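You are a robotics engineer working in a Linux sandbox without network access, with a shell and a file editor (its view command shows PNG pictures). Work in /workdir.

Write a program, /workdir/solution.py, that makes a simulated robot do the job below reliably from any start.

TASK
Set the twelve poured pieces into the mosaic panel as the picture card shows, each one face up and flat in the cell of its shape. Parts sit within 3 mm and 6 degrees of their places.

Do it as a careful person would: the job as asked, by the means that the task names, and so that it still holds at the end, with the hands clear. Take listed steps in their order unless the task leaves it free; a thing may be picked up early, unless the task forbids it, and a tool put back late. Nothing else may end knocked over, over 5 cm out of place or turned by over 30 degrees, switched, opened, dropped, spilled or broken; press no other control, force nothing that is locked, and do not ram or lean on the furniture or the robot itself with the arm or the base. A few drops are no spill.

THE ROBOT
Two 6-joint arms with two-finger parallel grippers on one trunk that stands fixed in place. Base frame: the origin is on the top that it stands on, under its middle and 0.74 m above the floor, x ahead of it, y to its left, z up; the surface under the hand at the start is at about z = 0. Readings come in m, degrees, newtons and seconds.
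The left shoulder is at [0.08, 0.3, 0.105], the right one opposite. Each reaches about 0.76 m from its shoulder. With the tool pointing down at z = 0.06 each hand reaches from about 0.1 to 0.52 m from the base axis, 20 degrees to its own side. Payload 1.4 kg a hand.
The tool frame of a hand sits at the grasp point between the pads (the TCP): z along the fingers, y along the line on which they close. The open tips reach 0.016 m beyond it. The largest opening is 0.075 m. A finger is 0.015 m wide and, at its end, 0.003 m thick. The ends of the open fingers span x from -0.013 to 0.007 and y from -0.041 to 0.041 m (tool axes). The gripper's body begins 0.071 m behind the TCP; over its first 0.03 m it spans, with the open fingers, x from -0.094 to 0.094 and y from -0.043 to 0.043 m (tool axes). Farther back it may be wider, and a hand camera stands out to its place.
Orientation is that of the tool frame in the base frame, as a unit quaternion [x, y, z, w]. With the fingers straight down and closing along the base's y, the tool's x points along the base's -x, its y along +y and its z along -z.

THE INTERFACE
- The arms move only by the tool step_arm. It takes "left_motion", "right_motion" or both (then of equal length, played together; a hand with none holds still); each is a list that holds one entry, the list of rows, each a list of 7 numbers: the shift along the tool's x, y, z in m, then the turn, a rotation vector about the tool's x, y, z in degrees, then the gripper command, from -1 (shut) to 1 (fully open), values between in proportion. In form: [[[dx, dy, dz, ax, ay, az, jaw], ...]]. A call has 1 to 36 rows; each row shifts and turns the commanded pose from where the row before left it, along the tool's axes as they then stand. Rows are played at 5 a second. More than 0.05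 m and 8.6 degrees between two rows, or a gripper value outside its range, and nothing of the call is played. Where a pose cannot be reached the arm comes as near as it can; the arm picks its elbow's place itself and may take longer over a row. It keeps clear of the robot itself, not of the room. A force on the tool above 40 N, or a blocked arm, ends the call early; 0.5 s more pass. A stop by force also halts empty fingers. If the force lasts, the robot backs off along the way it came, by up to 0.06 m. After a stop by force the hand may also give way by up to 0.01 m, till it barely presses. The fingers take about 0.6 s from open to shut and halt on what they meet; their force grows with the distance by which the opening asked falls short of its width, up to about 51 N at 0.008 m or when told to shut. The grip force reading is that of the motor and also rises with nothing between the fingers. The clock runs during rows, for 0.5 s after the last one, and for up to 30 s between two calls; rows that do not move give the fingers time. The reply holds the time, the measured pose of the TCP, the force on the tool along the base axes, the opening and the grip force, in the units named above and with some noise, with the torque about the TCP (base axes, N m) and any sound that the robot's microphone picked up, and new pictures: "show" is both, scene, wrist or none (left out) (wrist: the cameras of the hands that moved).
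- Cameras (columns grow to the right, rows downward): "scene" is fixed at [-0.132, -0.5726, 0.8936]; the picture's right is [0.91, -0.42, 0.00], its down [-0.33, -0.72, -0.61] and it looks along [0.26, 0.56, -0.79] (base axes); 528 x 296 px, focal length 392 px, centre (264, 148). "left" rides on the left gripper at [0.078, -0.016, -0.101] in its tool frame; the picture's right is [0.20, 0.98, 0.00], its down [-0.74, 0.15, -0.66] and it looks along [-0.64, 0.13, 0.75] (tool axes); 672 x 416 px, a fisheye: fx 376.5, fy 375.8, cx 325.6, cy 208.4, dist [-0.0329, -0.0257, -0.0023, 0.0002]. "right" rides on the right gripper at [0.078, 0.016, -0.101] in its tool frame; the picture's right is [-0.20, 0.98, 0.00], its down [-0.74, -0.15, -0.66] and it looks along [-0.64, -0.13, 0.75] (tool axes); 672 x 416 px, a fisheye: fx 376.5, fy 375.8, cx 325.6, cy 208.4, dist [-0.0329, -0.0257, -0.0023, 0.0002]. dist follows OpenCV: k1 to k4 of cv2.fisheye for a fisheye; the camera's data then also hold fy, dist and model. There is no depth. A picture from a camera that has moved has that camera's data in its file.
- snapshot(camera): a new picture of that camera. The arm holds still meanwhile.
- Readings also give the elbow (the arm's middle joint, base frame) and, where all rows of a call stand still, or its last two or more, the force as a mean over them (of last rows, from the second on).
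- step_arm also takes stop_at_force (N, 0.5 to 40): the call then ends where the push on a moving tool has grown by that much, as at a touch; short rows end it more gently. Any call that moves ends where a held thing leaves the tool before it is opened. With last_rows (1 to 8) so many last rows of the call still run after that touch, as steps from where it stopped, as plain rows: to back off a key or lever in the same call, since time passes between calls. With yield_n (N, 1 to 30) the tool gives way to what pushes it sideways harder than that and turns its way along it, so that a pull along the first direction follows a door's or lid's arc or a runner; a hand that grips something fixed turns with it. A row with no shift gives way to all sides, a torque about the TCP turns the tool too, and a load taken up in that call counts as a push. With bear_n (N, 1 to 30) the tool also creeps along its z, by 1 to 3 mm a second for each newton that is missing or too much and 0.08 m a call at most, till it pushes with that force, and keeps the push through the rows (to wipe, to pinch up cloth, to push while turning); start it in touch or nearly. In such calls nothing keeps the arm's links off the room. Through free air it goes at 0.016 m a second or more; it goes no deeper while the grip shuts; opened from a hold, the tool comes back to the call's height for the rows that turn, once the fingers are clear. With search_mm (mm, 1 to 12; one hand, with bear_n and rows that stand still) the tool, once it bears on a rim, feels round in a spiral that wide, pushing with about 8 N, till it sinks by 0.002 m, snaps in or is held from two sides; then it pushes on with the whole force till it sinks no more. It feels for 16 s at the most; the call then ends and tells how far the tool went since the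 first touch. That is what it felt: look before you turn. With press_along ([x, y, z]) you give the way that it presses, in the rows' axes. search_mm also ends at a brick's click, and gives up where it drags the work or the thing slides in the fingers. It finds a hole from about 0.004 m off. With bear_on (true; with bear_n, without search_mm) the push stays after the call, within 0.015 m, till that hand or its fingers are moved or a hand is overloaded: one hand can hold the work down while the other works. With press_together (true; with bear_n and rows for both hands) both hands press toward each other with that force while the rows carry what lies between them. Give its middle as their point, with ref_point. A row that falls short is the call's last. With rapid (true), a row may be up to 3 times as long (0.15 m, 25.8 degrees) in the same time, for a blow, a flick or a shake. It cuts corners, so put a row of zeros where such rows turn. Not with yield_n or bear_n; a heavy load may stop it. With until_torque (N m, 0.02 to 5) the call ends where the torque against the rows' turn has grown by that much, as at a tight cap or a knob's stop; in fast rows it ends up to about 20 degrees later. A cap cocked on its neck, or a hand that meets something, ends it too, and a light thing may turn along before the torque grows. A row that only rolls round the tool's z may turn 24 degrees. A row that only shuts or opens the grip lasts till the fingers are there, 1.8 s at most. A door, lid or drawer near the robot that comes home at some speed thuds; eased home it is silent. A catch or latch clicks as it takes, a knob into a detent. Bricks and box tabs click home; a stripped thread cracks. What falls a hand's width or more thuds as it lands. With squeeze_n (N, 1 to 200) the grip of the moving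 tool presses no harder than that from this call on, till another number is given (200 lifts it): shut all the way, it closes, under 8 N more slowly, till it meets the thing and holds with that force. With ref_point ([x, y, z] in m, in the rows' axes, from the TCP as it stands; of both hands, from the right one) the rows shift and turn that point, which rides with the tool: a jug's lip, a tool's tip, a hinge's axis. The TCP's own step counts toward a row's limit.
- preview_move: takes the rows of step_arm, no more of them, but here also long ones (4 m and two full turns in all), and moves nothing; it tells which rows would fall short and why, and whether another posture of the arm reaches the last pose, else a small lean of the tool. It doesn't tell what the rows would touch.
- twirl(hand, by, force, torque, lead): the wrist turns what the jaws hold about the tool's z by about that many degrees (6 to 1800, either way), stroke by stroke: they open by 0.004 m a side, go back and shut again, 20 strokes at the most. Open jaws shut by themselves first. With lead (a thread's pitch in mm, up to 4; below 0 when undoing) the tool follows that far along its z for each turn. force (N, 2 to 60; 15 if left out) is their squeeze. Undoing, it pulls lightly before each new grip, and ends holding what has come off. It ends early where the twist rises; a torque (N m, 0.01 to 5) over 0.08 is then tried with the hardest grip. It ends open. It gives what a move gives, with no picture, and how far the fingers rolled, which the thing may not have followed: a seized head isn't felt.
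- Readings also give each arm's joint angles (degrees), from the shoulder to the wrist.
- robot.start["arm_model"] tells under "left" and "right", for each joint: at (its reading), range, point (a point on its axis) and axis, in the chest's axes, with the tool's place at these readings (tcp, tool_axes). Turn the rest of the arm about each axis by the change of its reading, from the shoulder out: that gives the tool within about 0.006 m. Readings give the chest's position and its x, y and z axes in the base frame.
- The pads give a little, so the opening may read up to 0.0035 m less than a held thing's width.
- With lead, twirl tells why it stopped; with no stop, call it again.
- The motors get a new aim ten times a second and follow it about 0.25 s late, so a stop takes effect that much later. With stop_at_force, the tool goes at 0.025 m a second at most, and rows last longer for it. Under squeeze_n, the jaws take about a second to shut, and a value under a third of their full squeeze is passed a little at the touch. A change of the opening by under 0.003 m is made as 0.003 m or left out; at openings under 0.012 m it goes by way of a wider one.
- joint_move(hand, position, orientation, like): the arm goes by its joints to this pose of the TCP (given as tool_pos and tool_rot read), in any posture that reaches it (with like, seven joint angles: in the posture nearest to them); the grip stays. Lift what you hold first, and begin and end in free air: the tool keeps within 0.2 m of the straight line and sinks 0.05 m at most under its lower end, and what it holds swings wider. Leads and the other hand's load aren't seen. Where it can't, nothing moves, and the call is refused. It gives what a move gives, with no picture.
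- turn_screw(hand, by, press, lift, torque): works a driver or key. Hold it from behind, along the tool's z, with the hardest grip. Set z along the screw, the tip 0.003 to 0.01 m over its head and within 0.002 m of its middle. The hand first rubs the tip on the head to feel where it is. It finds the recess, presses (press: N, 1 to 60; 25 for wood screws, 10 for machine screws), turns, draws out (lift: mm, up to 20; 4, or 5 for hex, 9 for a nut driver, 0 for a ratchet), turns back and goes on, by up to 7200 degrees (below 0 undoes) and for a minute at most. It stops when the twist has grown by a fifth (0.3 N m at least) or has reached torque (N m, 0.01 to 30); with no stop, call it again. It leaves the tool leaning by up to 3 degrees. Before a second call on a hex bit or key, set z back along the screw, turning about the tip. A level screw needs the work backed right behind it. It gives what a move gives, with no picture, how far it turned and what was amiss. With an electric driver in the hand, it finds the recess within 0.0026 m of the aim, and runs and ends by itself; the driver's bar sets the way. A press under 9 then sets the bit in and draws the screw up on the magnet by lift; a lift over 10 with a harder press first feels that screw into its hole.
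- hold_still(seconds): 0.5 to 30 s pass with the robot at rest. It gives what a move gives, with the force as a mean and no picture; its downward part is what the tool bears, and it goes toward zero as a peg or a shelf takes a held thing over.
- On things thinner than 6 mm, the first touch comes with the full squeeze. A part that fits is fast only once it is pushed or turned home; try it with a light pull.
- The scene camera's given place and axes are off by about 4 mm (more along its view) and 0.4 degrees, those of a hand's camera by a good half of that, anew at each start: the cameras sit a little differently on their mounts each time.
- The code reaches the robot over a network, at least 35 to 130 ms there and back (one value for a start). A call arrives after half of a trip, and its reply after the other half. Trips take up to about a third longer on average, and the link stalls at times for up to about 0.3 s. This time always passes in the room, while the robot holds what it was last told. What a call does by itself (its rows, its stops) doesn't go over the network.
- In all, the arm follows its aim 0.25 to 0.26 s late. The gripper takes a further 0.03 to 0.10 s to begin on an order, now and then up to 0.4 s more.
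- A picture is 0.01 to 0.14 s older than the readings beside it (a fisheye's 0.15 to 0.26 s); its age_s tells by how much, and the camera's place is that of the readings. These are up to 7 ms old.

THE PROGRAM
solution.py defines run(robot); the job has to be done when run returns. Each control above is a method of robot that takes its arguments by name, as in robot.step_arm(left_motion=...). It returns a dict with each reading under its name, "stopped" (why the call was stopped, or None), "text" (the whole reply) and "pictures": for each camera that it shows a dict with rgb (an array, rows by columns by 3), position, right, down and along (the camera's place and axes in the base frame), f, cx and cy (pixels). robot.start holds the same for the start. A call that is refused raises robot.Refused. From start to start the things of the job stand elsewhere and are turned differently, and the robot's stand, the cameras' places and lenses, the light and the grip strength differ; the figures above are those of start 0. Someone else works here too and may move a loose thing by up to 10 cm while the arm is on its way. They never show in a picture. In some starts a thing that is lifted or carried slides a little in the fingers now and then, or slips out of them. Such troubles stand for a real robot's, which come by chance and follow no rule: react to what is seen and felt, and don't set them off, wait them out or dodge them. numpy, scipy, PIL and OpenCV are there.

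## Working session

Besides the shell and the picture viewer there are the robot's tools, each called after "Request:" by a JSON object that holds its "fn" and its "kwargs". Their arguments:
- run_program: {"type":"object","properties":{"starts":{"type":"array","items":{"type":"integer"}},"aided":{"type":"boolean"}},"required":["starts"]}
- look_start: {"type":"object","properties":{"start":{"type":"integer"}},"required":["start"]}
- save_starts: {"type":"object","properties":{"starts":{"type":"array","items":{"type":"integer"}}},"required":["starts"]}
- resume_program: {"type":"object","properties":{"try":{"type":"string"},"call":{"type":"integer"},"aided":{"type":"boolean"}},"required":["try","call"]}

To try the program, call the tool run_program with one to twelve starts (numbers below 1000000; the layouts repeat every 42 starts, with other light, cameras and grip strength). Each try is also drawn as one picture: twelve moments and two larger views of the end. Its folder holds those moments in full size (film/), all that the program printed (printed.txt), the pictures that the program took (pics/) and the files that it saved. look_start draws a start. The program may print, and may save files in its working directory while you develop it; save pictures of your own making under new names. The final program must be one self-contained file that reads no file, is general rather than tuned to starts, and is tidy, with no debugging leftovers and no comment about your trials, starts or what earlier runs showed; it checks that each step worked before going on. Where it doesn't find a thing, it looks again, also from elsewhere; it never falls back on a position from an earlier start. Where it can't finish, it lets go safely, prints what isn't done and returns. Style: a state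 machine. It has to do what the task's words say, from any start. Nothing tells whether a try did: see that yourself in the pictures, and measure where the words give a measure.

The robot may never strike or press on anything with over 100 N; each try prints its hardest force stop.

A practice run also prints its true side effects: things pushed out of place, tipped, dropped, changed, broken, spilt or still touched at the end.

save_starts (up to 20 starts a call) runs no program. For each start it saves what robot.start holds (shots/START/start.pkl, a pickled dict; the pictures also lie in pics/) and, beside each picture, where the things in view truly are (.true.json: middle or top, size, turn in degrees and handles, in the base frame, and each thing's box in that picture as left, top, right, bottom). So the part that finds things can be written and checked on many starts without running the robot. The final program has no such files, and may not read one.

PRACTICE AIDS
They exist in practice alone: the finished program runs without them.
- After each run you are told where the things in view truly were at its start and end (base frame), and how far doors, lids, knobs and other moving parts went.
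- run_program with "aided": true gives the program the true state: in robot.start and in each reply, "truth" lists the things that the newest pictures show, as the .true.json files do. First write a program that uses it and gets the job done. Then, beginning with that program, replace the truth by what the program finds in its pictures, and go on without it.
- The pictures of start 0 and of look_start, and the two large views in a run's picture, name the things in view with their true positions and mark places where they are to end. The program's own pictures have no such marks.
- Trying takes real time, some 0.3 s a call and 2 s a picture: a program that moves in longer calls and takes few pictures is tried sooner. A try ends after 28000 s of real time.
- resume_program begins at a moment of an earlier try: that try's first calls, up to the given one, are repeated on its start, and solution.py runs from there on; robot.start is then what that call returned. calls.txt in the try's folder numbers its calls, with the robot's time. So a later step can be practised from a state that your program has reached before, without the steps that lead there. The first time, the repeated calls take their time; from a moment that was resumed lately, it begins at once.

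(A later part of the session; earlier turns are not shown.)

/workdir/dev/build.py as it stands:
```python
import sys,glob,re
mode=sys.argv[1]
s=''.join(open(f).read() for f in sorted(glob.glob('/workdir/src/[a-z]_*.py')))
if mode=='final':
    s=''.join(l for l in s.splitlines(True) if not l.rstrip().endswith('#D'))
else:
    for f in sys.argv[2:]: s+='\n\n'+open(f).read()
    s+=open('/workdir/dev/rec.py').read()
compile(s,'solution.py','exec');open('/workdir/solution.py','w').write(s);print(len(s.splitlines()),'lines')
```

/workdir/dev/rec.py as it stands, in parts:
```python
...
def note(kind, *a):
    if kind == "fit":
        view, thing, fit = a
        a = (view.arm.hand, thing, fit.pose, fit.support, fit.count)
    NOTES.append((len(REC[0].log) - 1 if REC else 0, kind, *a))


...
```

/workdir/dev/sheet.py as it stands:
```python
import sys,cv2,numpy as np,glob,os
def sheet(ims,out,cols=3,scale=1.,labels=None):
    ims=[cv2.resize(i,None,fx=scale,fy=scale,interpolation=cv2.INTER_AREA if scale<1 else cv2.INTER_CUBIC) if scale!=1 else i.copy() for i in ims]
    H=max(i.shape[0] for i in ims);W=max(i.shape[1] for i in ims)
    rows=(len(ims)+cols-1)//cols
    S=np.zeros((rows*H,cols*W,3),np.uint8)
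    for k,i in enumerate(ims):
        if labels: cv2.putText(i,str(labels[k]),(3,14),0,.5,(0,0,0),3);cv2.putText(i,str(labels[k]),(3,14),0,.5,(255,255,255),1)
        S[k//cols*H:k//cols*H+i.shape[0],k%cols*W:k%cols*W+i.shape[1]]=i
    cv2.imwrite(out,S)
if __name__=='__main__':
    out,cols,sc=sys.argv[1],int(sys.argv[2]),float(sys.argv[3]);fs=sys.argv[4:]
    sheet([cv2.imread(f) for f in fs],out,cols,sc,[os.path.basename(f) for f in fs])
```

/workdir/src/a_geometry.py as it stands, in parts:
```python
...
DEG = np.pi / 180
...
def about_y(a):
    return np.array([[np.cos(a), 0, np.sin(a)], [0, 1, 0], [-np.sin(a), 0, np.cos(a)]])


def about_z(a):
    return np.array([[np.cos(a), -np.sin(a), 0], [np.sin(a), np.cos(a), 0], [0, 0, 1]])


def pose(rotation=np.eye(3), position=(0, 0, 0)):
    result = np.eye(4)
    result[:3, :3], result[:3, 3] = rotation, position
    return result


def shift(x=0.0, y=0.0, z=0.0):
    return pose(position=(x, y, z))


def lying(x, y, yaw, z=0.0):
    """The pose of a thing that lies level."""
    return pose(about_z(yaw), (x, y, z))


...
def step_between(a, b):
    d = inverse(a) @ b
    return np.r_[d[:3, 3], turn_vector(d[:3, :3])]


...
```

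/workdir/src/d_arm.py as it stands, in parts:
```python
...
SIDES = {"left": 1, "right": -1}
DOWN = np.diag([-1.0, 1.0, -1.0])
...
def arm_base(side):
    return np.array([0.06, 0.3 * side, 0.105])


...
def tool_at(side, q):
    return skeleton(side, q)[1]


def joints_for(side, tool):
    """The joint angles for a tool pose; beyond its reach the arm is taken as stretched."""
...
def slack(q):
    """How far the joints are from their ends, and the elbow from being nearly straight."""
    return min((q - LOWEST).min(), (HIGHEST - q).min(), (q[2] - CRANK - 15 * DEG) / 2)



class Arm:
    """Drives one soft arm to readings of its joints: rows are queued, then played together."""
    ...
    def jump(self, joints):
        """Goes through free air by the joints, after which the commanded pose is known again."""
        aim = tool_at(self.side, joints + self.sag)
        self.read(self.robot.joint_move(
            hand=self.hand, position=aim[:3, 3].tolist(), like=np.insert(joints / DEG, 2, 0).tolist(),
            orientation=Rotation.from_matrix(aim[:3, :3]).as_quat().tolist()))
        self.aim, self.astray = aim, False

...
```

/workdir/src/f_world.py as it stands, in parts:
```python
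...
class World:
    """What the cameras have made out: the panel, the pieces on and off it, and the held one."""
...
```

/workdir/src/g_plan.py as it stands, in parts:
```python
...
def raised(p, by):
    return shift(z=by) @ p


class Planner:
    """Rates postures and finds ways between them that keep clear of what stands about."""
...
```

```bash
cd /workdir; sed -e 's/array//g' runs/009_start2/printed.txt | cut -c1-175 | head -112
```

```text
cal [(np.float64(1.0), ([-0.85, -1.03,  1.11])), (np.float64(0.97), ([-0.76, -1.01,  1.12]))]
cal [(np.float64(1.0), ([ 4.27, -2.87,  1.94])), (np.float64(0.82), ([ 4.26, -2.85,  2.01]))]
piece 10 left cost 0.0 width 52.1 call 17
  at grasp [ 0.74 -2.25  2.   -0.17  0.17 -0.25] [True]
  at grasp [ 0.62 -0.25  0.76  0.13  0.3   0.21] [True]
  held True opening 0.0505 [-0.5   0.92 -1.28  1.08 -0.56  0.39] [ 0.03  0.3  -0.51  0.83 -0.77  0.61]
   high [ 8.36 -2.79 30.99 -0.35 -0.37  0.08] [True] True slid [-0.13  0.23  0.47 -0.58  0.29 -0.26] (([ 8.59, -2.15, 31.  ,  0.  ]), 0, [0.045, 0.061]) [-1.8, 0.3, -0.8]
   near [-0.13  0.04 10.13 -0.19  0.05 -0.2 ] [True] True slid [-0.15  0.11  0.1  -0.07  0.28 -0.14] (([ 0.04,  0.85, 10.  ,  0.  ]), 0, [0.024, 0.04]) [-0.1, 1.5, 0.2]
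   near2 [ 0.2   0.4   8.29  0.13  0.18 -0.14] [True] True slid [-0.02 -0.01  0.02 -0.03  0.15 -0.06] (([0.04, 0.85, 8.  , 0.  ]), 0, [0.022, 0.038]) [0.5, 1.0, -0.7]
   in [ 0.34  0.15  5.28 -0.68 -0.32 -0.2 ] [True] True slid [-0.06  0.13 -0.04 -0.68 -0.3  -0.53] (([1.02, 0.63, 5.  , 0.  ]), 0, [0.019, 0.036]) [0.8, 0.0, -0.4]
   released [True] (([1.02, 0.63, 0.  , 0.  ]), 0, [0.014, 0.03])
piece 6 left cost 0.5 width 52.4 call 26
  at grasp [ 1.03  0.6  -0.56  0.01 -0.09 -0.07] [True]
  held True opening 0.0512 [ 0.45 -0.36  2.17  0.52  0.53  0.14] [-0.45 -1.1   1.6   0.6   0.49  0.08]
   high [ 4.39 -0.71 28.37 -0.65  0.    0.47] [True] True slid [ 0.07  0.18  0.39 -0.67 -0.1   0.37] (([ 4.94,  0.63, 28.  ,  0.  ]), 1, [0.042, 0.059]) [0.1, 1.5, -0.1]
   near [ 0.96  0.41 10.32  0.33  0.11  0.2 ] [True] True slid [-0.02  0.07  0.05  0.13 -0.07  0.02] (([ 2.01,  1.31, 10.  ,  0.  ]), 0, [0.024, 0.04]) [0.0, 0.4, -0.6]
   near2 [-0.57  0.27  8.73  0.63 -0.08 -0.36] [True] True slid [ 0.16 -0.03  0.1   0.78 -0.01 -0.21] (([-0.16,  0.78,  8.  ,  0.  ]), 1, [0.022, 0.039]) [0.7, -0.4, 1.1]
   in [-0.69 -0.35  4.69  1.02 -0.12  0.02] [True] True slid [-0.04 -0.07  0.05  0.92  0.02 -0.07] (([-0.16,  0.78,  4.  ,  0.  ]), 1, [0.018, 0.035]) [1.2, -0.5, -0.6]
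   released [True] (([-0.16,  0.78,  0.  ,  0.  ]), 0, [0.014, 0.03])
piece 5 left cost 0.5 width 51.0 call 34
  at grasp [ 1.21 -1.12  1.08 -0.26 -0.15  0.47] [True]
  at grasp [-0.31 -0.42  1.25  0.41  0.23 -0.29] [True]
  held True opening 0.0493 [-0.31  0.19 -0.    0.12 -0.42  0.42] [ 0.3   0.18  1.28 -0.23 -0.74  0.14]
   high [ 3.09 -1.48 30.42 -0.91  0.08 -0.05] [True] True slid [-0.02  0.13  0.4  -1.02  0.09 -0.14] (([ 2.92, -0.44, 31.  ,  0.  ]), 0, [0.045, 0.061]) [-0.5, 0.3, -0.6]
   near [ 0.8   1.1  10.14 -0.09 -0.23  0.5 ] [True] True slid [-0.03  0.01 -0.08 -0.18 -0.1   0.18] (([ 1.43,  1.96, 10.  ,  0.  ]), 1, [0.024, 0.041]) [-0.1, -0.4, -0.2]
   near2 [ 0.08 -0.36  9.17 -0.19  0.04  0.21] [True] True slid [ 0.08  0.07  0.08 -0.14  0.    0.02] (([0.  , 0.23, 9.  , 0.  ]), 1, [0.023, 0.04]) [-1.0, 0.5, -0.7]
   in [ 0.08  0.46  4.45  0.51  0.1  -0.26] [True] True slid [-0.   -0.05  0.02  0.38  0.18 -0.26] (([0.23, 1.21, 4.  , 0.  ]), 1, [0.018, 0.036]) [0.3, -0.8, -0.5]
   released [True] (([-0.97,  0.46,  0.  ,  0.  ]), 0, [0.014, 0.03])
piece 7 left cost 0.6 width 49.2 call 43
  at grasp [ 1.    1.44  0.27 -0.07 -0.21 -0.19] [True]
  held True opening 0.0479 [ 1.35 -0.36  0.59 -0.23  0.72 -0.63] [-0.15 -1.28  0.82 -0.02  0.79 -0.82]
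   high [-0.74 -0.98 31.46  0.12 -0.17 -0.09] [True] True slid [-0.14  0.11  0.27 -0.31 -0.07 -0.07] (([-1.12,  0.13, 31.  ,  0.  ]), 1, [0.045, 0.063]) [-0.9, 0.5, 0.0]
   near [-0.82 -1.26  9.95 -0.75  0.19 -0.05] [True] True slid [ 0.24  0.03 -0.02 -0.46 -0.07 -0.04] (([-2.1 ,  0.35, 10.  ,  0.  ]), 1, [0.024, 0.041]) [-0.2, 0.7, -0.3]
   near2 [ 0.2  -0.42  9.37  0.12 -0.19  0.31] [True] True slid [-0.06  0.1   0.15  0.11 -0.13  0.06] (([-0.89,  1.17,  9.  ,  1.  ]), 1, [0.023, 0.041]) [-0.4, 0.3, -0.5]
   in [-0.5   0.58  6.45 -2.49 -0.29  0.32] [True] True slid [-0.51  0.87  0.3  -2.48 -0.24  0.36] (([-0.9,  1.1,  6. ,  0. ]), 1, [0.02, 0.037]) [1.2, -1.1, 2.0]
   wiggled [-0.93  0.84  5.99 -0.88  0.36  0.24] [True] True slid [-0.13 -0.01  0.02 -0.75 -0.1   0.26] (([-1.12,  0.13,  5.  ,  0.  ]), 3, [0.019, 0.038]) [0.4, -1.6, 1.7]
   released [True] (([-1.35, -0.85,  0.  ,  0.  ]), 0, [0.014, 0.03])
piece 0 left cost 1.1 width 45.6 call 52
  at grasp [ 0.65 -0.29 -0.88  0.14  0.13  0.18] [True]
  at grasp [-0.01  0.16 -0.18  0.11 -0.19 -0.  ] [True]
  held True opening 0.0445 [-0.58 -0.    1.78 -0.22  1.09 -0.2 ] [-0.65 -0.12  1.59 -0.11  1.28 -0.19]
   high [ 0.67  3.17 28.61  1.03 -0.55  0.22] [True] True slid [-0.35  0.01  0.45  0.3  -0.55  0.35] (([-0.37,  2.8 , 27.  ,  0.  ]), 2, [0.041, 0.06]) [0.3, 0.1, 0.2]
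   near [-0.51  0.02 10.84  0.15 -0.29 -0.35] [True] True slid [-0.1  -0.    0.12 -0.04 -0.16 -0.12] (([-2.05,  0.15, 10.  , -1.  ]), 1, [0.024, 0.041]) [-0.9, -0.1, 0.5]
   near2 [ 0.19 -0.39  7.83 -0.04  0.09  0.32] [True] True slid [-0.1  -0.05  0.07 -0.06  0.07 -0.03] (([-1.04, -0.12,  7.  ,  0.  ]), 1, [0.021, 0.038]) [0.5, -1.4, -0.3]
   in [ 0.27  0.5   4.87 -0.02 -0.44 -0.04] [True] True slid [-0.27 -0.03  0.12 -0.17 -0.34  0.11] (([-0.82,  0.85,  4.  ,  0.  ]), 1, [0.018, 0.035]) [0.3, -0.1, 0.4]
   released [True] (([0.16, 0.63, 0.  , 0.  ]), 0, [0.014, 0.03])
piece 3 left cost 1.3 width 55.4 call 61
  at grasp [ 0.55  0.41 -0.12  0.27 -0.38 -0.19] [True]
  held True opening 0.0548 [ 0.37 -0.84  0.43 -1.09 -1.23  0.29] [ 0.03 -0.55  0.22 -1.32 -1.61  0.06]
   high [-3.34  1.6  26.74  0.33  1.09  0.06] [True] True slid [ 0.08  0.03  0.35 -0.06  0.64 -0.02] (([-3.28,  2.19, 25.  ,  0.  ]), 2, [0.039, 0.058]) [-0.4, 0.2, -0.3]
   near [-0.18  0.15  8.44 -0.1   0.56 -0.04] [True] True slid [-0.01 -0.02  0.01 -0.26  0.36  0.  ] (([-0.59,  0.54,  7.  ,  0.  ]), 1, [0.021, 0.039]) [0.6, 0.3, -0.4]
   near2 [ 0.25  0.08  9.39 -0.41  0.2   0.07] [True] True slid [ 0.01 -0.05  0.04 -0.39  0.03  0.1 ] (([0.39, 0.31, 8.  , 0.  ]), 1, [0.022, 0.04]) [-0.5, 0.8, -0.8]
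   in [ 0.36  0.66  3.92  0.3  -0.01 -0.11] [True] True slid [ 0.13  0.12  0.26  0.28  0.26 -0.08] (([0.39, 0.31, 2.  , 0.  ]), 2, [0.016, 0.034]) [0.0, -0.8, 0.2]
   released [True] (([ 0.37,  0.27,  0.  , -1.  ]), 0, [0.014, 0.03])
piece 1 left cost 1.3 width 56.1 call 69
  at grasp [ 1.14  1.05 -0.   -0.29  0.11 -0.  ] [True]
  held True opening 0.0541 [ 0.39  1.17  0.79 -0.03  0.36 -0.93] [ 1.25 -0.27  1.   -0.34  0.32 -0.98]
   high [ 0.89  0.62 29.35  0.41 -0.58 -0.43] [True] True slid [ 0.02  0.04 -0.   -0.09 -0.69 -0.13] (([-1.44,  0.65, 29.  ,  0.  ]), 2, [0.043, 0.061]) [0.4, -0.6, -0.4]
   near [-0.88 -1.42 10.38  0.14 -0.48 -0.16] [True] True slid [-0.46 -0.21  0.34 -0.01 -0.32 -0.14] (([-2.86, -1.09, 10.  ,  1.  ]), 1, [0.024, 0.041]) [0.4, 0.0, -0.9]
   near2 [-1.63 -0.84  8.82  0.18 -0.03  0.05] [True] True slid [-0.21  0.09  0.28  0.18  0.27  0.27] (([-2.87, -1.08,  8.  ,  0.  ]), 1, [0.022, 0.039]) [0.3, -0.5, -0.7]
   in [-0.71  0.12  6.71  0.37  0.35  0.14] [True] True slid [-0.05  0.01  0.14  0.37  0.46  0.05] (([-2.64, -0.12,  6.  ,  1.  ]), 1, [0.02, 0.037]) [-0.1, -1.3, 0.3]
   wiggled [ 0.32 -0.35  6.64  0.01  0.43  0.24] [True] True slid [-0.23  0.02  0.13  0.02 -0.05  0.09] (([-0.69, -0.57,  6.  ,  1.  ]), 0, [0.02, 0.037]) [-1.1, 0.2, 1.2]
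   released [True] (([-0.69, -0.57,  0.  ,  1.  ]), 0, [0.014, 0.03])
piece 2 right cost 0.3 width 58.3 call 79
  at grasp [ 0.74  0.28  1.71  0.05 -0.09 -0.11] [True]
  at grasp [-0.03  0.26  0.41 -0.04 -0.1  -0.07] [True]
  held True opening 0.0569 [-0.21 -0.16 -0.01 -0.63 -0.01  0.41] [ 0.05 -0.31  0.38 -0.74 -0.02  0.34]
   high [ 3.47 -4.67 27.47  0.21  0.04 -0.34] [True] True slid [ 0.01 -0.21  0.28  0.51 -0.21 -0.11] (([ 2.42, -5.52, 28.  ,  0.  ]), 0, [0.042, 0.058]) [-0.7, -2.0, -0.8]
   near [-0.12 -1.13 10.19 -0.23 -0.1  -0.12] [True] True slid [ 0.03 -0.1   0.16  0.04 -0.23 -0.07] (([-0.8 , -1.69, 10.  ,  0.  ]), 0, [0.024, 0.041]) [-0.2, -0.1, 0.7]
   near2 [ 0.38 -1.57  7.63  0.24 -0.3  -0.3 ] [True] True slid [-0.08 -1.29 -0.47  0.57 -0.24 -0.43] (([-0.58, -0.72,  8.  ,  0.  ]), 0, [0.022, 0.039]) [0.4, -0.8, 0.6]
   in [-0.08  0.72  6.19 -0.58  0.14  0.3 ] [True] True slid [ 0.05  1.16  0.5  -0.67  0.23  0.21] (([-1.28,  0.48,  6.  ,  1.  ]), 1, [0.02, 0.037]) [-0.8, 0.0, -0.4]
   wiggled [ 0.21 -0.93  5.95 -0.13 -0.6  -0.18] [True] True slid [ 0.19 -1.19 -0.07 -0.04 -0.55 -0.43] (([-1.5, -0.5,  6. ,  1. ]), 0, [0.02, 0.036]) [-0.5, -1.5, -0.5]
   released [True] (([-0.35,  0.25,  0.  ,  0.  ]), 0, [0.014, 0.03])
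piece 9 right cost 0.8 width 48.7 call 89
  at grasp [ 0.13 -1.42 -1.08 -0.   -0.05 -0.22] [True]
  at grasp [ 0.41 -0.29  0.89 -0.12  0.12 -0.23] [True]
  held True opening 0.0471 [-0.22 -0.25  0.6   0.13  0.55  0.35] [ 0.25 -0.06  1.51  0.01  0.43  0.12]
   high [ 3.25 -3.62 27.43 -1.32  0.16 -0.44] [True] True slid [-0.14 -0.05  0.08 -0.49  0.09 -0.16] (([ 2.31, -2.7 , 27.  ,  0.  ]), 2, [0.041, 0.058]) [0.8, -0.5, -0.5]
   near [-1.13 -1.55  7.07 -0.24 -0.42 -0.09] [True] True slid [-0.13  0.05  0.06 -0.05 -0.68 -0.12] (([-2.56, -1.57,  7.  ,  0.  ]), 1, [0.021, 0.037]) [-0.3, -0.3, 0.2]
   near2 [-0.43  0.59 11.03 -0.27  0.38  0.24] [True] True slid [-0.05 -0.2   0.08 -0.28  0.71  0.06] (([-1.94,  1.33, 11.  ,  1.  ]), 0, [0.025, 0.041]) [-2.0, -2.3, -0.9]
   in [ 0.1   0.45  4.25 -0.08  0.96 -0.16] [True] True slid [ 0.1  -0.07 -0.07 -0.22  0.87 -0.12] (([-0.91,  1.12,  4.  ,  0.  ]), 0, [0.018, 0.035]) [0.6, 0.9, 0.0]
   released [True] (([-0.91,  1.12,  0.  ,  0.  ]), 0, [0.014, 0.03])
piece 4 right cost 0.9 width 61.9 call 98
  at grasp [-0.22 -2.11 -0.9  -0.54 -0.06 -0.23] [True]
  at grasp [ 1.53  0.68  2.23 -0.47  0.03 -0.02] [True]
  held True opening 0.0603 [-0.87  0.28 -1.47  0.16  0.49  0.51] [ 0.57  0.33  1.01 -0.17  0.17  0.42]
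   high [-2.88 -3.08 26.6  -0.86  0.11  0.25] [True] True slid [-0.19 -0.1   0.16  0.09 -0.15 -0.03] (([-4.49, -2.74, 26.  ,  0.  ]), 1, [0.04, 0.057]) [0.9, -0.3, -0.5]
   near [-1.18 -0.08 10.02 -0.24 -0.21  0.19] [True] True slid [-0.13 -0.05  0.13 -0.1  -0.12  0.01] (([-2.84, -0.05, 10.  ,  0.  ]), 0, [0.024, 0.04]) [0.2, -1.0, 0.6]
   near2 [ 0.64 -0.63  7.95 -0.47  0.12 -0.07] [True] True slid [ 0.06  0.08 -0.04 -0.13  0.01 -0.03] (([-0.89, -0.5 ,  8.  ,  0.  ]), 0, [0.022, 0.038]) [1.0, 0.4, -0.4]
   in [ 0.17 -0.27  4.1   0.33  0.12  0.03] [True] True slid [-0.08 -0.02 -0.09  0.11  0.22  0.07] (([-0.89, -0.5 ,  4.  ,  0.  ]), 0, [0.018, 0.035]) [0.4, 0.7, 0.2]
   released [True] (([0.32, 0.25, 0.  , 1.  ]), 0, [0.014, 0.03])
piece 8 right cost 1.5 width 36.2 call 107
  at grasp [ 0.    0.86 -2.45 -0.81  0.5   0.14] [True]
  at grasp [-0.45 -0.12 -0.08 -0.25  0.38  0.1 ] [True]
  held True opening 0.0354 [ 1.19 -0.22  0.26  2.72 -0.28 -2.15] [ 1.16 -0.49  0.19  3.07 -0.56 -2.04]
   high [ 0.86  0.76 27.23 -0.3   0.37  0.09] [True] True slid [ 0.16 -0.11  0.13  0.26  0.26 -0.05] (([-2.02, -1.19, 26.  ,  1.  ]), 4, [0.04, 0.06]) [0.9, -0.6, -0.8]
   near [ 0.32 -1.13  7.65 -0.32 -0.43 -0.49] [True] True slid [ 0.02  0.01  0.04  0.17 -0.18 -0.53] (([-2.47, -3.14,  7.  ,  1.  ]), 4, [0.021, 0.041]) [-0.4, -0.3, -0.9]
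   near2 [ 0.6   0.64  9.01  0.08 -0.5   0.38] [True] True slid [ 0.01  0.03 -0.05  0.15 -0.26  0.3 ] (([-2.02, -1.19,  9.  ,  1.  ]), 3, [0.023, 0.042]) [0.4, -0.8, 0.6]
   in [ 0.09  0.63  4.85 -0.24 -0.14 -0.42] [True] True slid [-0.02  0.17 -0.12 -0.29  0.14 -0.28] (([-2.25, -2.16,  5.  ,  1.  ]), 3, [0.019, 0.038]) [0.6, 1.9, 1.1]
   released [True] (([-1.76, -0.19,  0.  ,  0.  ]), 0, [0.014, 0.03])
piece 11 right cost 3.9 width 54.7 call 116
  at grasp [-0.34  0.07 -2.77  0.2  -0.45 -0.2 ] [True]
  at grasp [ 0.02  0.38 -1.07  0.19 -0.4   0.01] [True]
  held True opening 0.0531 [-0.05 -0.23  0.96 -1.21 -0.44  0.12] [ 0.23 -0.13 -0.05 -1.65 -0.39  0.16]
   high [ 0.14  1.91 29.95  0.23  0.21  0.15] [None] True slid [ 0.03 -0.18  0.2   0.3   0.19  0.1 ] (([-1.67,  0.74, 27.  ,  0.  ]), 1, [0.041, 0.058]) [-0.9, -1.3, -0.6]
   near [-0.32 -1.5   9.5  -0.09  0.04 -0.18] [None] True slid [ 0.07  0.02 -0.02 -0.05  0.04  0.14] (([-3.54, -2.93,  7.  ,  0.  ]), 1, [0.021, 0.037]) [0.3, 2.0, 0.1]
   near2 [-0.43  0.16  9.48 -0.16  0.09  0.18] [None] False slid [0. 0. 0. 0. 0. 0.] (([-2.12, -1.21,  7.  ,  0.  ]), 1, [0.021, 0.037]) [0.2, -0.5, -0.6]
   in [ 1.7   0.72  6.21  0.34 -0.25 -0.4 ] [None] True slid [ 0.27 -0.3   0.28  0.17 -0.08 -0.11] (([-0.92, -0.46,  3.  ,  0.  ]), 0, [0.017, 0.033]) [0.3, 1.3, -0.7]
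   wiggled [ 0.99  1.78  3.83  0.54 -0.43 -0.17] [None] True slid [ 0.44 -0.36  0.33  0.19 -0.14 -0.19] (([-0.7 ,  0.52,  1.  ,  0.  ]), 0, [0.015, 0.031]) [0.1, -1.3, -1.0]
   released [True] (([0.28, 0.29, 0.  , 0.  ]), 0, [0.014, 0.03])
```

```bash
cd /workdir; sed -e 's/array//g' runs/009_start15/printed.txt | cut -c1-200 | head -50
```

```text
cal [(np.float64(0.96), ([ 2.12, -3.4 , -1.3 ])), (np.float64(0.92), ([ 2.16, -3.41, -1.32]))]
cal [(np.float64(0.99), ([-2.08,  1.36,  5.09])), (np.float64(0.84), ([-2.12,  1.4 ,  5.29]))]
piece 6 left cost 0.2 width 58.6 call 17
  at grasp [-0.1   1.1   0.2  -0.26  0.09  0.22] [True]
  held True opening 0.057 [-0.92 -0.74  0.98 -0.32 -0.6  -0.38] [ 0.22 -0.34  1.2  -0.14 -0.8  -0.16]
   high [-1.05 -4.01 26.73  0.19  0.2   0.25] [True] True slid [-0.06 -0.33  0.49  0.5   0.45  0.16] (([ 0.22, -4.58, 27.  ,  1.  ]), 0, [0.041, 0.057]) [0.3, -0.3, -0.5]
   near [ 0.41  0.09 10.25  0.42  0.22 -0.08] [True] True slid [ 0.04 -0.09  0.11  0.16  0.04 -0.08] (([ 1.39, -0.76, 10.  ,  0.  ]), 0, [0.024, 0.041]) [-0.3, 1.0, 0.0]
   near2 [ 1.59 -0.68  9.06  0.22  0.28 -0.09] [True] True slid [ 0.22 -0.14  0.19  0.32  0.44 -0.04] (([ 2.34, -1.06,  9.  ,  0.  ]), 0, [0.023, 0.039]) [-0.1, 1.6, -0.1]
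   in [-0.43 -0.46  4.53  0.6   0.14 -0.56] [True] True slid [ 0.16 -0.28  0.28  0.55  0.28 -0.42] (([-0.53, -0.18,  4.  ,  0.  ]), 1, [0.018, 0.035]) [0.0, 0.3, 0.2]
   released [True] (([0.73, 0.49, 0.  , 1.  ]), 0, [0.014, 0.03])
piece 10 left cost 0.4 width 54.6 call 25
  at grasp [ 0.1  -1.65 -0.07 -0.52  0.17  0.22] [True]
  held True opening 0.054 [ 0.07  1.4   1.27  0.25 -0.28 -0.03] [ 0.03 -0.03  1.19  0.76 -0.06  0.19]
   high [-2.07 -6.2  28.95 -1.25  0.88  0.01] [True] True slid [ 0.13  0.06  0.54 -0.29  0.78  0.1 ] (([-1.41, -5.65, 28.  ,  0.  ]), 2, [0.042, 0.06]) [-0.3, 1.5, -0.5]
   near [-0.21 -0.35  9.04 -0.14  0.36 -0.17] [True] True slid [ 0.08  0.    0.04  0.09  0.25 -0.02] (([0.35, 0.09, 9.  , 0.  ]), 0, [0.023, 0.039]) [-0.2, -0.7, -0.4]
   near2 [-0.02  0.14  9.18  0.24  0.3  -0.24] [True] True slid [ 0.   -0.04 -0.02  0.19  0.14 -0.17] (([0.64, 1.04, 9.  , 0.  ]), 0, [0.023, 0.039]) [0.1, -0.3, -0.3]
   in [-0.83 -0.5   5.1   0.   -0.61  0.13] [True] True slid [-0.04  0.06  0.09 -0.1  -0.59  0.02] (([-0.61,  0.38,  5.  ,  0.  ]), 0, [0.019, 0.035]) [0.3, -0.8, 0.7]
   released [True] (([-0.61,  0.38,  0.  ,  0.  ]), 0, [0.014, 0.03])
piece 5 left cost 0.9 width 56.2 call 33
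  at grasp [  1.66   0.66 -35.43  -0.2    0.72  -0.78] [True]
  at grasp [  1.58   1.02 -34.56  -0.31   0.75  -0.53] [True]
  held False opening 0.0 [0. 0. 0. 0. 0. 0.] [ -0.6    2.66 -34.52   0.76   0.28  -0.53]
piece 1 left cost 1.0 width 53.6 call 37
  at grasp [ -8.58 280.55 -81.23  -0.66   0.08 107.78] [True]
  at grasp [ -6.95 280.64 -81.1   -0.58   0.06 107.28] [True]
  held False opening 0.0 [0. 0. 0. 0. 0. 0.] [270.53  73.76 -79.39  -0.58  -0.06 107.28]
piece 7 left cost 1.0 width 49.2 call 41
  at grasp [  46.73  190.06 -100.06    0.57   -0.36   60.89] [True]
  at grasp [ 47.89 189.17 -99.72   0.71  -0.73  60.92] [True]
  held True opening 0.0 [-4.4   3.27 -3.81  0.68  4.6   6.29] [  47.64  190.44 -106.81   -2.55    5.32   67.15]
piece 8 left cost 1.4 width 41.4 call 45
  at grasp [ 20.93 -15.57  -5.5    0.79  -2.41   4.88] [True]
  at grasp [ 20.91 -15.31  -5.59   1.08  -2.64   4.92] [True]
  held False opening 0.0 [0. 0. 0. 0. 0. 0.] [14.58 21.08 -2.88 -0.36  2.62  5.03]
piece 2 left cost 2.1 width 58.3 call 49
  lost [False] True
piece 3 left cost 2.2 width 55.4 call 50
  lost [False] True
piece 3 left cost 2.9 width 55.4 call 51
  lost [False] True
piece 3 left cost 2.3 width 55.4 call 52
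  lost [False] True
piece 3 left cost 2.2 width 53.1 call 53
stopped stopped in row 2 (left hand): the force on the tool passed its limit at 40 N (the readings are from after the stop); the commanded pose is now the measured one
  at grasp [   4.8    -1.44    8.79   16.19    0.75 -103.33] [True]
  at grasp [   5.34   -1.46    7.12   16.03    1.47 -103.25] [True]
  held True opening 0.0589 [ 1.46 -2.56 -1.63 -1.33  1.68  3.1 ] [  -4.52    4.35    4.38    1.98    0.21 -101.34]
   high [-514.45 -222.92   36.35   -0.98    6.07   89.79] [None] True slid [ 0.38  0.97  1.12  0.46 -0.74 -0.16] (([-227.67, -538.99,   36.  ,  134.  ]), 5, [0.05, 0.072]) [-5.7, -2.2, -1.9]
   near [-511.36 -224.14   12.05   -1.25    4.98   89.92] [None] True slid [ 0.19  0.1   0.39  0.37 -0.65 -0.06] (([-225.45, -536.74,   11.  ,  134.  ]), 4, [0.025, 0.047]) [0.8, 0.0, 0.0]
   near2 [-510.95 -223.06   11.93   -1.01    5.21   89.8 ] [None] True slid [ 0.05  0.01  0.1   0.19 -0.24  0.05] (([-224.56, -536.28,   11.  ,  134.  ]), 4, [0.025, 0.047]) [1.5, 1.3, -0.2]
```

```bash
cd /workdir/dev; cat > t.py <<'E'
from lib import *
L,N=pickle.load(open('../runs/009_start15/log.pkl','rb'))
for i in (32,33,34,35,36,37):
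    n,kw,o=L[i];print('-----',i,n,len(kw.get('left_motion',[[]])[0]),o['stopped'],[k for k in o if not any(x in k for x in('left','right'))]);print('\n'.join(l for l in o['text'].splitlines() if not l.startswith(('right','chest'))))
for n in N:
    if n[1]=='move' and 32<=n[0]<=37: print(n[0],n[4]/DEG,n[5]/DEG)
E
python t.py
```

```text
----- 32 step_arm 9 None ['stopped', 'text', 'time_s', 'chest position', 'chest axes', 'truth', 'pictures']
time_s: 97.5
left_tool_pos: [0.2148, -0.0212, 0.0805]
left_tool_rot: [-0.205, 0.979, 0.0, -0.006]
left_ft_force: [1.0, -0.7, -0.1]
left_mean force: [0.75, -0.46, -0.43]
left_torque: [0.02, 0.0, -0.01]
left_opening: 0.0599
left_grip_force: 0.0
left_joint angles: [56.9, 20.3, 0.0, 90.8, 69.1, 89.3, 80.5]
left_elbow: [0.1209, 0.2061, 0.3528]
left joints allow a turn about the tool's z of: [210.0, -30.0]
----- 33 step_arm 9 None ['stopped', 'text', 'time_s', 'chest position', 'chest axes', 'truth', 'pictures']
time_s: 100.2
left_tool_pos: [0.1436, 0.2258, 0.0681]
left_tool_rot: [-0.126, 0.992, -0.001, 0.005]
left_ft_force: [0.2, -0.4, 0.5]
left_mean force: [0.24, -1.05, 0.12]
left_torque: [-0.02, -0.02, -0.01]
left_opening: 0.0718
left_grip_force: 0.1
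left_joint angles: [27.0, -30.0, 0.0, 139.4, 70.0, 90.3, 41.5]
left_elbow: [-0.04, 0.3509, 0.3339]
left joints allow a turn about the tool's z of: [40.0, 0.0]
----- 34 step_arm 6 None ['stopped', 'text', 'time_s', 'chest position', 'chest axes', 'truth', 'pictures']
time_s: 101.1
left_tool_pos: [0.1434, 0.2262, 0.061]
left_tool_rot: [-0.124, 0.992, 0.001, 0.003]
left_ft_force: [0.2, -1.4, 0.7]
left_torque: [-0.01, -0.01, 0.04]
left_opening: 0.0718
left_grip_force: 0.0
left_joint angles: [26.8, -29.5, 0.0, 140.8, 68.5, 90.3, 41.0]
left_elbow: [-0.0379, 0.35, 0.335]
left hand out of reach, approached as far as the arm can: row 1 (row 1: the arm would meet the robot's body; short by 0.01 m and 0.0 degrees)
left joints allow a turn about the tool's z of: [40.0, 0.0]
----- 35 step_arm 4 None ['stopped', 'text', 'time_s', 'chest position', 'chest axes', 'truth', 'pictures']
time_s: 102.5
left_tool_pos: [0.1429, 0.2267, 0.0602]
left_tool_rot: [-0.121, 0.993, 0.002, 0.003]
left_ft_force: [-0.7, 0.1, 0.0]
left_mean force: [0.3, 0.35, 0.81]
left_torque: [-0.01, 0.05, -0.05]
left_opening: 0.0718
left_grip_force: 0.1
left_joint angles: [27.1, -29.6, 0.0, 141.1, 68.3, 90.5, 41.0]
left_elbow: [-0.0379, 0.35, 0.335]
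left joints allow a turn about the tool's z of: [30.0, 0.0]
----- 36 step_arm 10 None ['stopped', 'text', 'time_s', 'chest position', 'chest axes', 'truth', 'pictures']
time_s: 105.5
left_tool_pos: [0.1412, 0.2268, 0.1445]
left_tool_rot: [-0.124, 0.992, 0.002, 0.002]
left_ft_force: [-0.4, -0.2, -0.4]
left_mean force: [-0.34, -0.37, -1.21]
left_torque: [0.04, -0.04, -0.03]
left_opening: 0.0
left_grip_force: 37.4
left_joint angles: [27.2, -29.2, 0.0, 121.7, 87.5, 90.4, 41.4]
left_elbow: [-0.037, 0.35, 0.335]
left joints allow a turn about the tool's z of: [110.0, 0.0]
----- 37 step_arm 20 None ['stopped', 'text', 'time_s', 'chest position', 'chest axes', 'truth', 'pictures']
time_s: 106.7
left_tool_pos: [0.1423, 0.226, 0.1453]
left_tool_rot: [-0.131, 0.991, 0.004, 0.002]
left_ft_force: [-0.2, 0.5, 0.1]
left_torque: [-0.07, -0.02, -0.08]
left_opening: 0.0694
left_grip_force: 0.0
left_joint angles: [27.2, -28.9, 0.0, 121.3, 87.7, 90.5, 42.3]
left_elbow: [-0.036, 0.349, 0.3361]
left hand out of reach, approached as far as the arm can: row 1 (row 1: joint 4 at its end (1 is at the shoulder); short by 0.019 m and 5.0 degrees)
left joints allow a turn about the tool's z of: [120.0, 0.0]
32 [56.87 20.49 91.1  68.85 89.33 80.29] [56.87 20.03 91.01 68.91 89.33 80.57]
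33 [ 27.56 -29.99 139.57  70.1   90.25  41.82] [ 27.34 -30.36 140.11  69.99  90.43  41.63]
34 [ 27.1  -27.73 148.    58.98  90.58  40.69] [ 27.46 -27.41 148.63  58.34  90.47  41.11]
35 [ 27.24 -27.62 148.01  58.77  90.59  40.76] [ 27.74 -27.3  148.63  58.13  90.78  40.85]
36 [ 27.03 -30.   129.86  80.07  90.37  41.01] [ 27.43 -30.34 130.04  79.97  90.23  41.64]
37 [-19.67  10.76 106.17  62.79  90.83 102.98] [-19.47  11.08 106.35  62.16  90.9  103.61]
```

```bash
cd /workdir; cat > dev/e5.py <<'E'
PARK = np.radians([-30, -5, 100, 85, 90, 0])
def run(robot):
    arms = {side: Arm(robot, hand) for hand, side in SIDES.items()}
    world = World(); planner = Planner(world)
    for arm in arms.values(): arm.jump(PARK)
    def probe(arm, Ts, tag):
        Q = [joints_for(arm.side, T) for T in Ts]
        n = 0
        while n < len(Q) and slack(Q[n]) > 1 * DEG: n += 1
        if n < 2: return
        Ts = Ts[:n]; q0 = joints_for(arm.side, raised(Ts[0], .08))
        if slack(q0) < 0: return
        pre = [tool_at(arm.side, PARK + (q0 - PARK) * k / 6) for k in range(1, 7)]
        seq = [arm.aim] + pre + Ts
        rows = [[*(s[:3]).tolist(), *(s[3:] / DEG).tolist(), 1.] for s in (step_between(a, b) for a, b in zip(seq, seq[1:]))]
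        o = robot.preview_move(**{arm.hand + '_motion': [rows[:36]]})
        note('probe', tag, arm.side, seq[1:37], o['text'])
    arm = arms[1]
    for z in (.027, .08):
        for lean in (0, 15, -15):
            for spin in (-110, -80, -55, -30, 0, 30, 55, 80, 110):
                for b in ((0, -70) if z < .05 and lean == 0 else (0,)):
                    Ts = [shift(.06, .3) @ lying(0, 0, b * DEG) @ shift(r, 0, z) @ lying(0, 0, spin * DEG) @ pose(DOWN @ about_y(lean * DEG)) for r in np.arange(.21, .06, -.005)]
                    probe(arm, Ts, ('base', z, lean, spin, b))
    for arm in arms.values():
        for z in (.027, .08):
            for az in (0, 40, 80):
                for spin in (-110, -70, -35, 0, 35, 70, 110):
                    Ts = []
                    for r in np.arange(.19, .04, -.005):
                        p = about_z(az * DEG * arm.side)[:, 0] * r; d = p - arm_base(arm.side)
                        Ts.append(lying(p[0], p[1], np.arctan2(d[1], d[0]) + spin * DEG, z) @ pose(DOWN))
                    if az == 80: Ts = Ts[8:]
                    probe(arm, Ts, ('trunk', z, az, spin))
    arm = arms[1]
    for x in (.15, .25, .35):
        for spin in (-90, 0, 90):
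            Ts = []
            for y in np.arange(0, -.3, -.01):
                d = np.array([x, y, 0]) - arm_base(1); Ts.append(lying(x, y, np.arctan2(d[1], d[0]) + spin * DEG, .08) @ pose(DOWN))
            probe(arm, Ts, ('other', x, spin))
E
python dev/build.py dev dev/e5.py
```

```text
1001 lines
```

Request:
{"fn": "run_program", "kwargs": {"starts": [15], "aided": true}}

```text
start 15: the program ran to its end; ended at 15 s after 141 calls; force stops 0; side effects: none; picture: runs/010_start15/film.png
truly, at the start (base frame, m): mosaic panel middle [0.221, 0.033, 0.011], turned -163.0 degrees; poured mosaic piece middle [0.223, -0.249, 0.008], turned -30.0 degrees; poured mosaic piece middle [0.377, 0.367, 0.008], turned 122.0 degrees; poured mosaic piece middle [0.219, -0.148, 0.008], turned -37.0 degrees; poured mosaic piece middle [0.281, 0.368, 0.008], turned 89.0 degrees; poured mosaic piece middle [0.486, -0.215, 0.008], turned 155.0 degrees; poured mosaic piece middle [0.143, 0.223, 0.008], turned -120.0 degrees; poured mosaic piece middle [0.427, 0.13, 0.008], turned -66.0 degrees; poured mosaic piece middle [0.311, 0.202, 0.008], turned -39.0 degrees; poured mosaic piece middle [0.413, 0.027, 0.008], turned -32.0 degrees; poured mosaic piece middle [0.408, -0.098, 0.008], turned 135.0 degrees; poured mosaic piece middle [0.273, 0.465, 0.008], turned -56.0 degrees; poured mosaic piece middle [0.305, -0.282, 0.008], turned -178.0 degrees; grooved mold wall middle [0.33, -0.37, 0.02], turned -180.0 degrees; grooved mold wall middle [0.33, -0.445, 0.02], turned -180.0 degrees; paint bottle middle [0.59, 0.46, 0.093], turned -100.0 degrees
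truly, at the end (base frame, m): mosaic panel middle [0.221, 0.033, 0.011], turned -163.0 degrees; poured mosaic piece middle [0.223, -0.249, 0.008], turned -30.0 degrees; poured mosaic piece middle [0.377, 0.367, 0.008], turned 122.0 degrees; poured mosaic piece middle [0.219, -0.148, 0.008], turned -37.0 degrees; poured mosaic piece middle [0.281, 0.368, 0.008], turned 89.0 degrees; poured mosaic piece middle [0.486, -0.215, 0.008], turned 155.0 degrees; poured mosaic piece middle [0.143, 0.223, 0.008], turned -120.0 degrees; poured mosaic piece middle [0.427, 0.13, 0.008], turned -66.0 degrees; poured mosaic piece middle [0.311, 0.202, 0.008], turned -39.0 degrees; poured mosaic piece middle [0.413, 0.027, 0.008], turned -32.0 degrees; poured mosaic piece middle [0.408, -0.098, 0.008], turned 135.0 degrees; poured mosaic piece middle [0.273, 0.465, 0.008], turned -56.0 degrees; poured mosaic piece middle [0.305, -0.282, 0.008], turned -178.0 degrees; grooved mold wall middle [0.33, -0.37, 0.02], turned -180.0 degrees; grooved mold wall middle [0.33, -0.445, 0.02], turned -180.0 degrees; round mold core middle [0.42, -0.59, 0.009], turned -90.0 degrees
```

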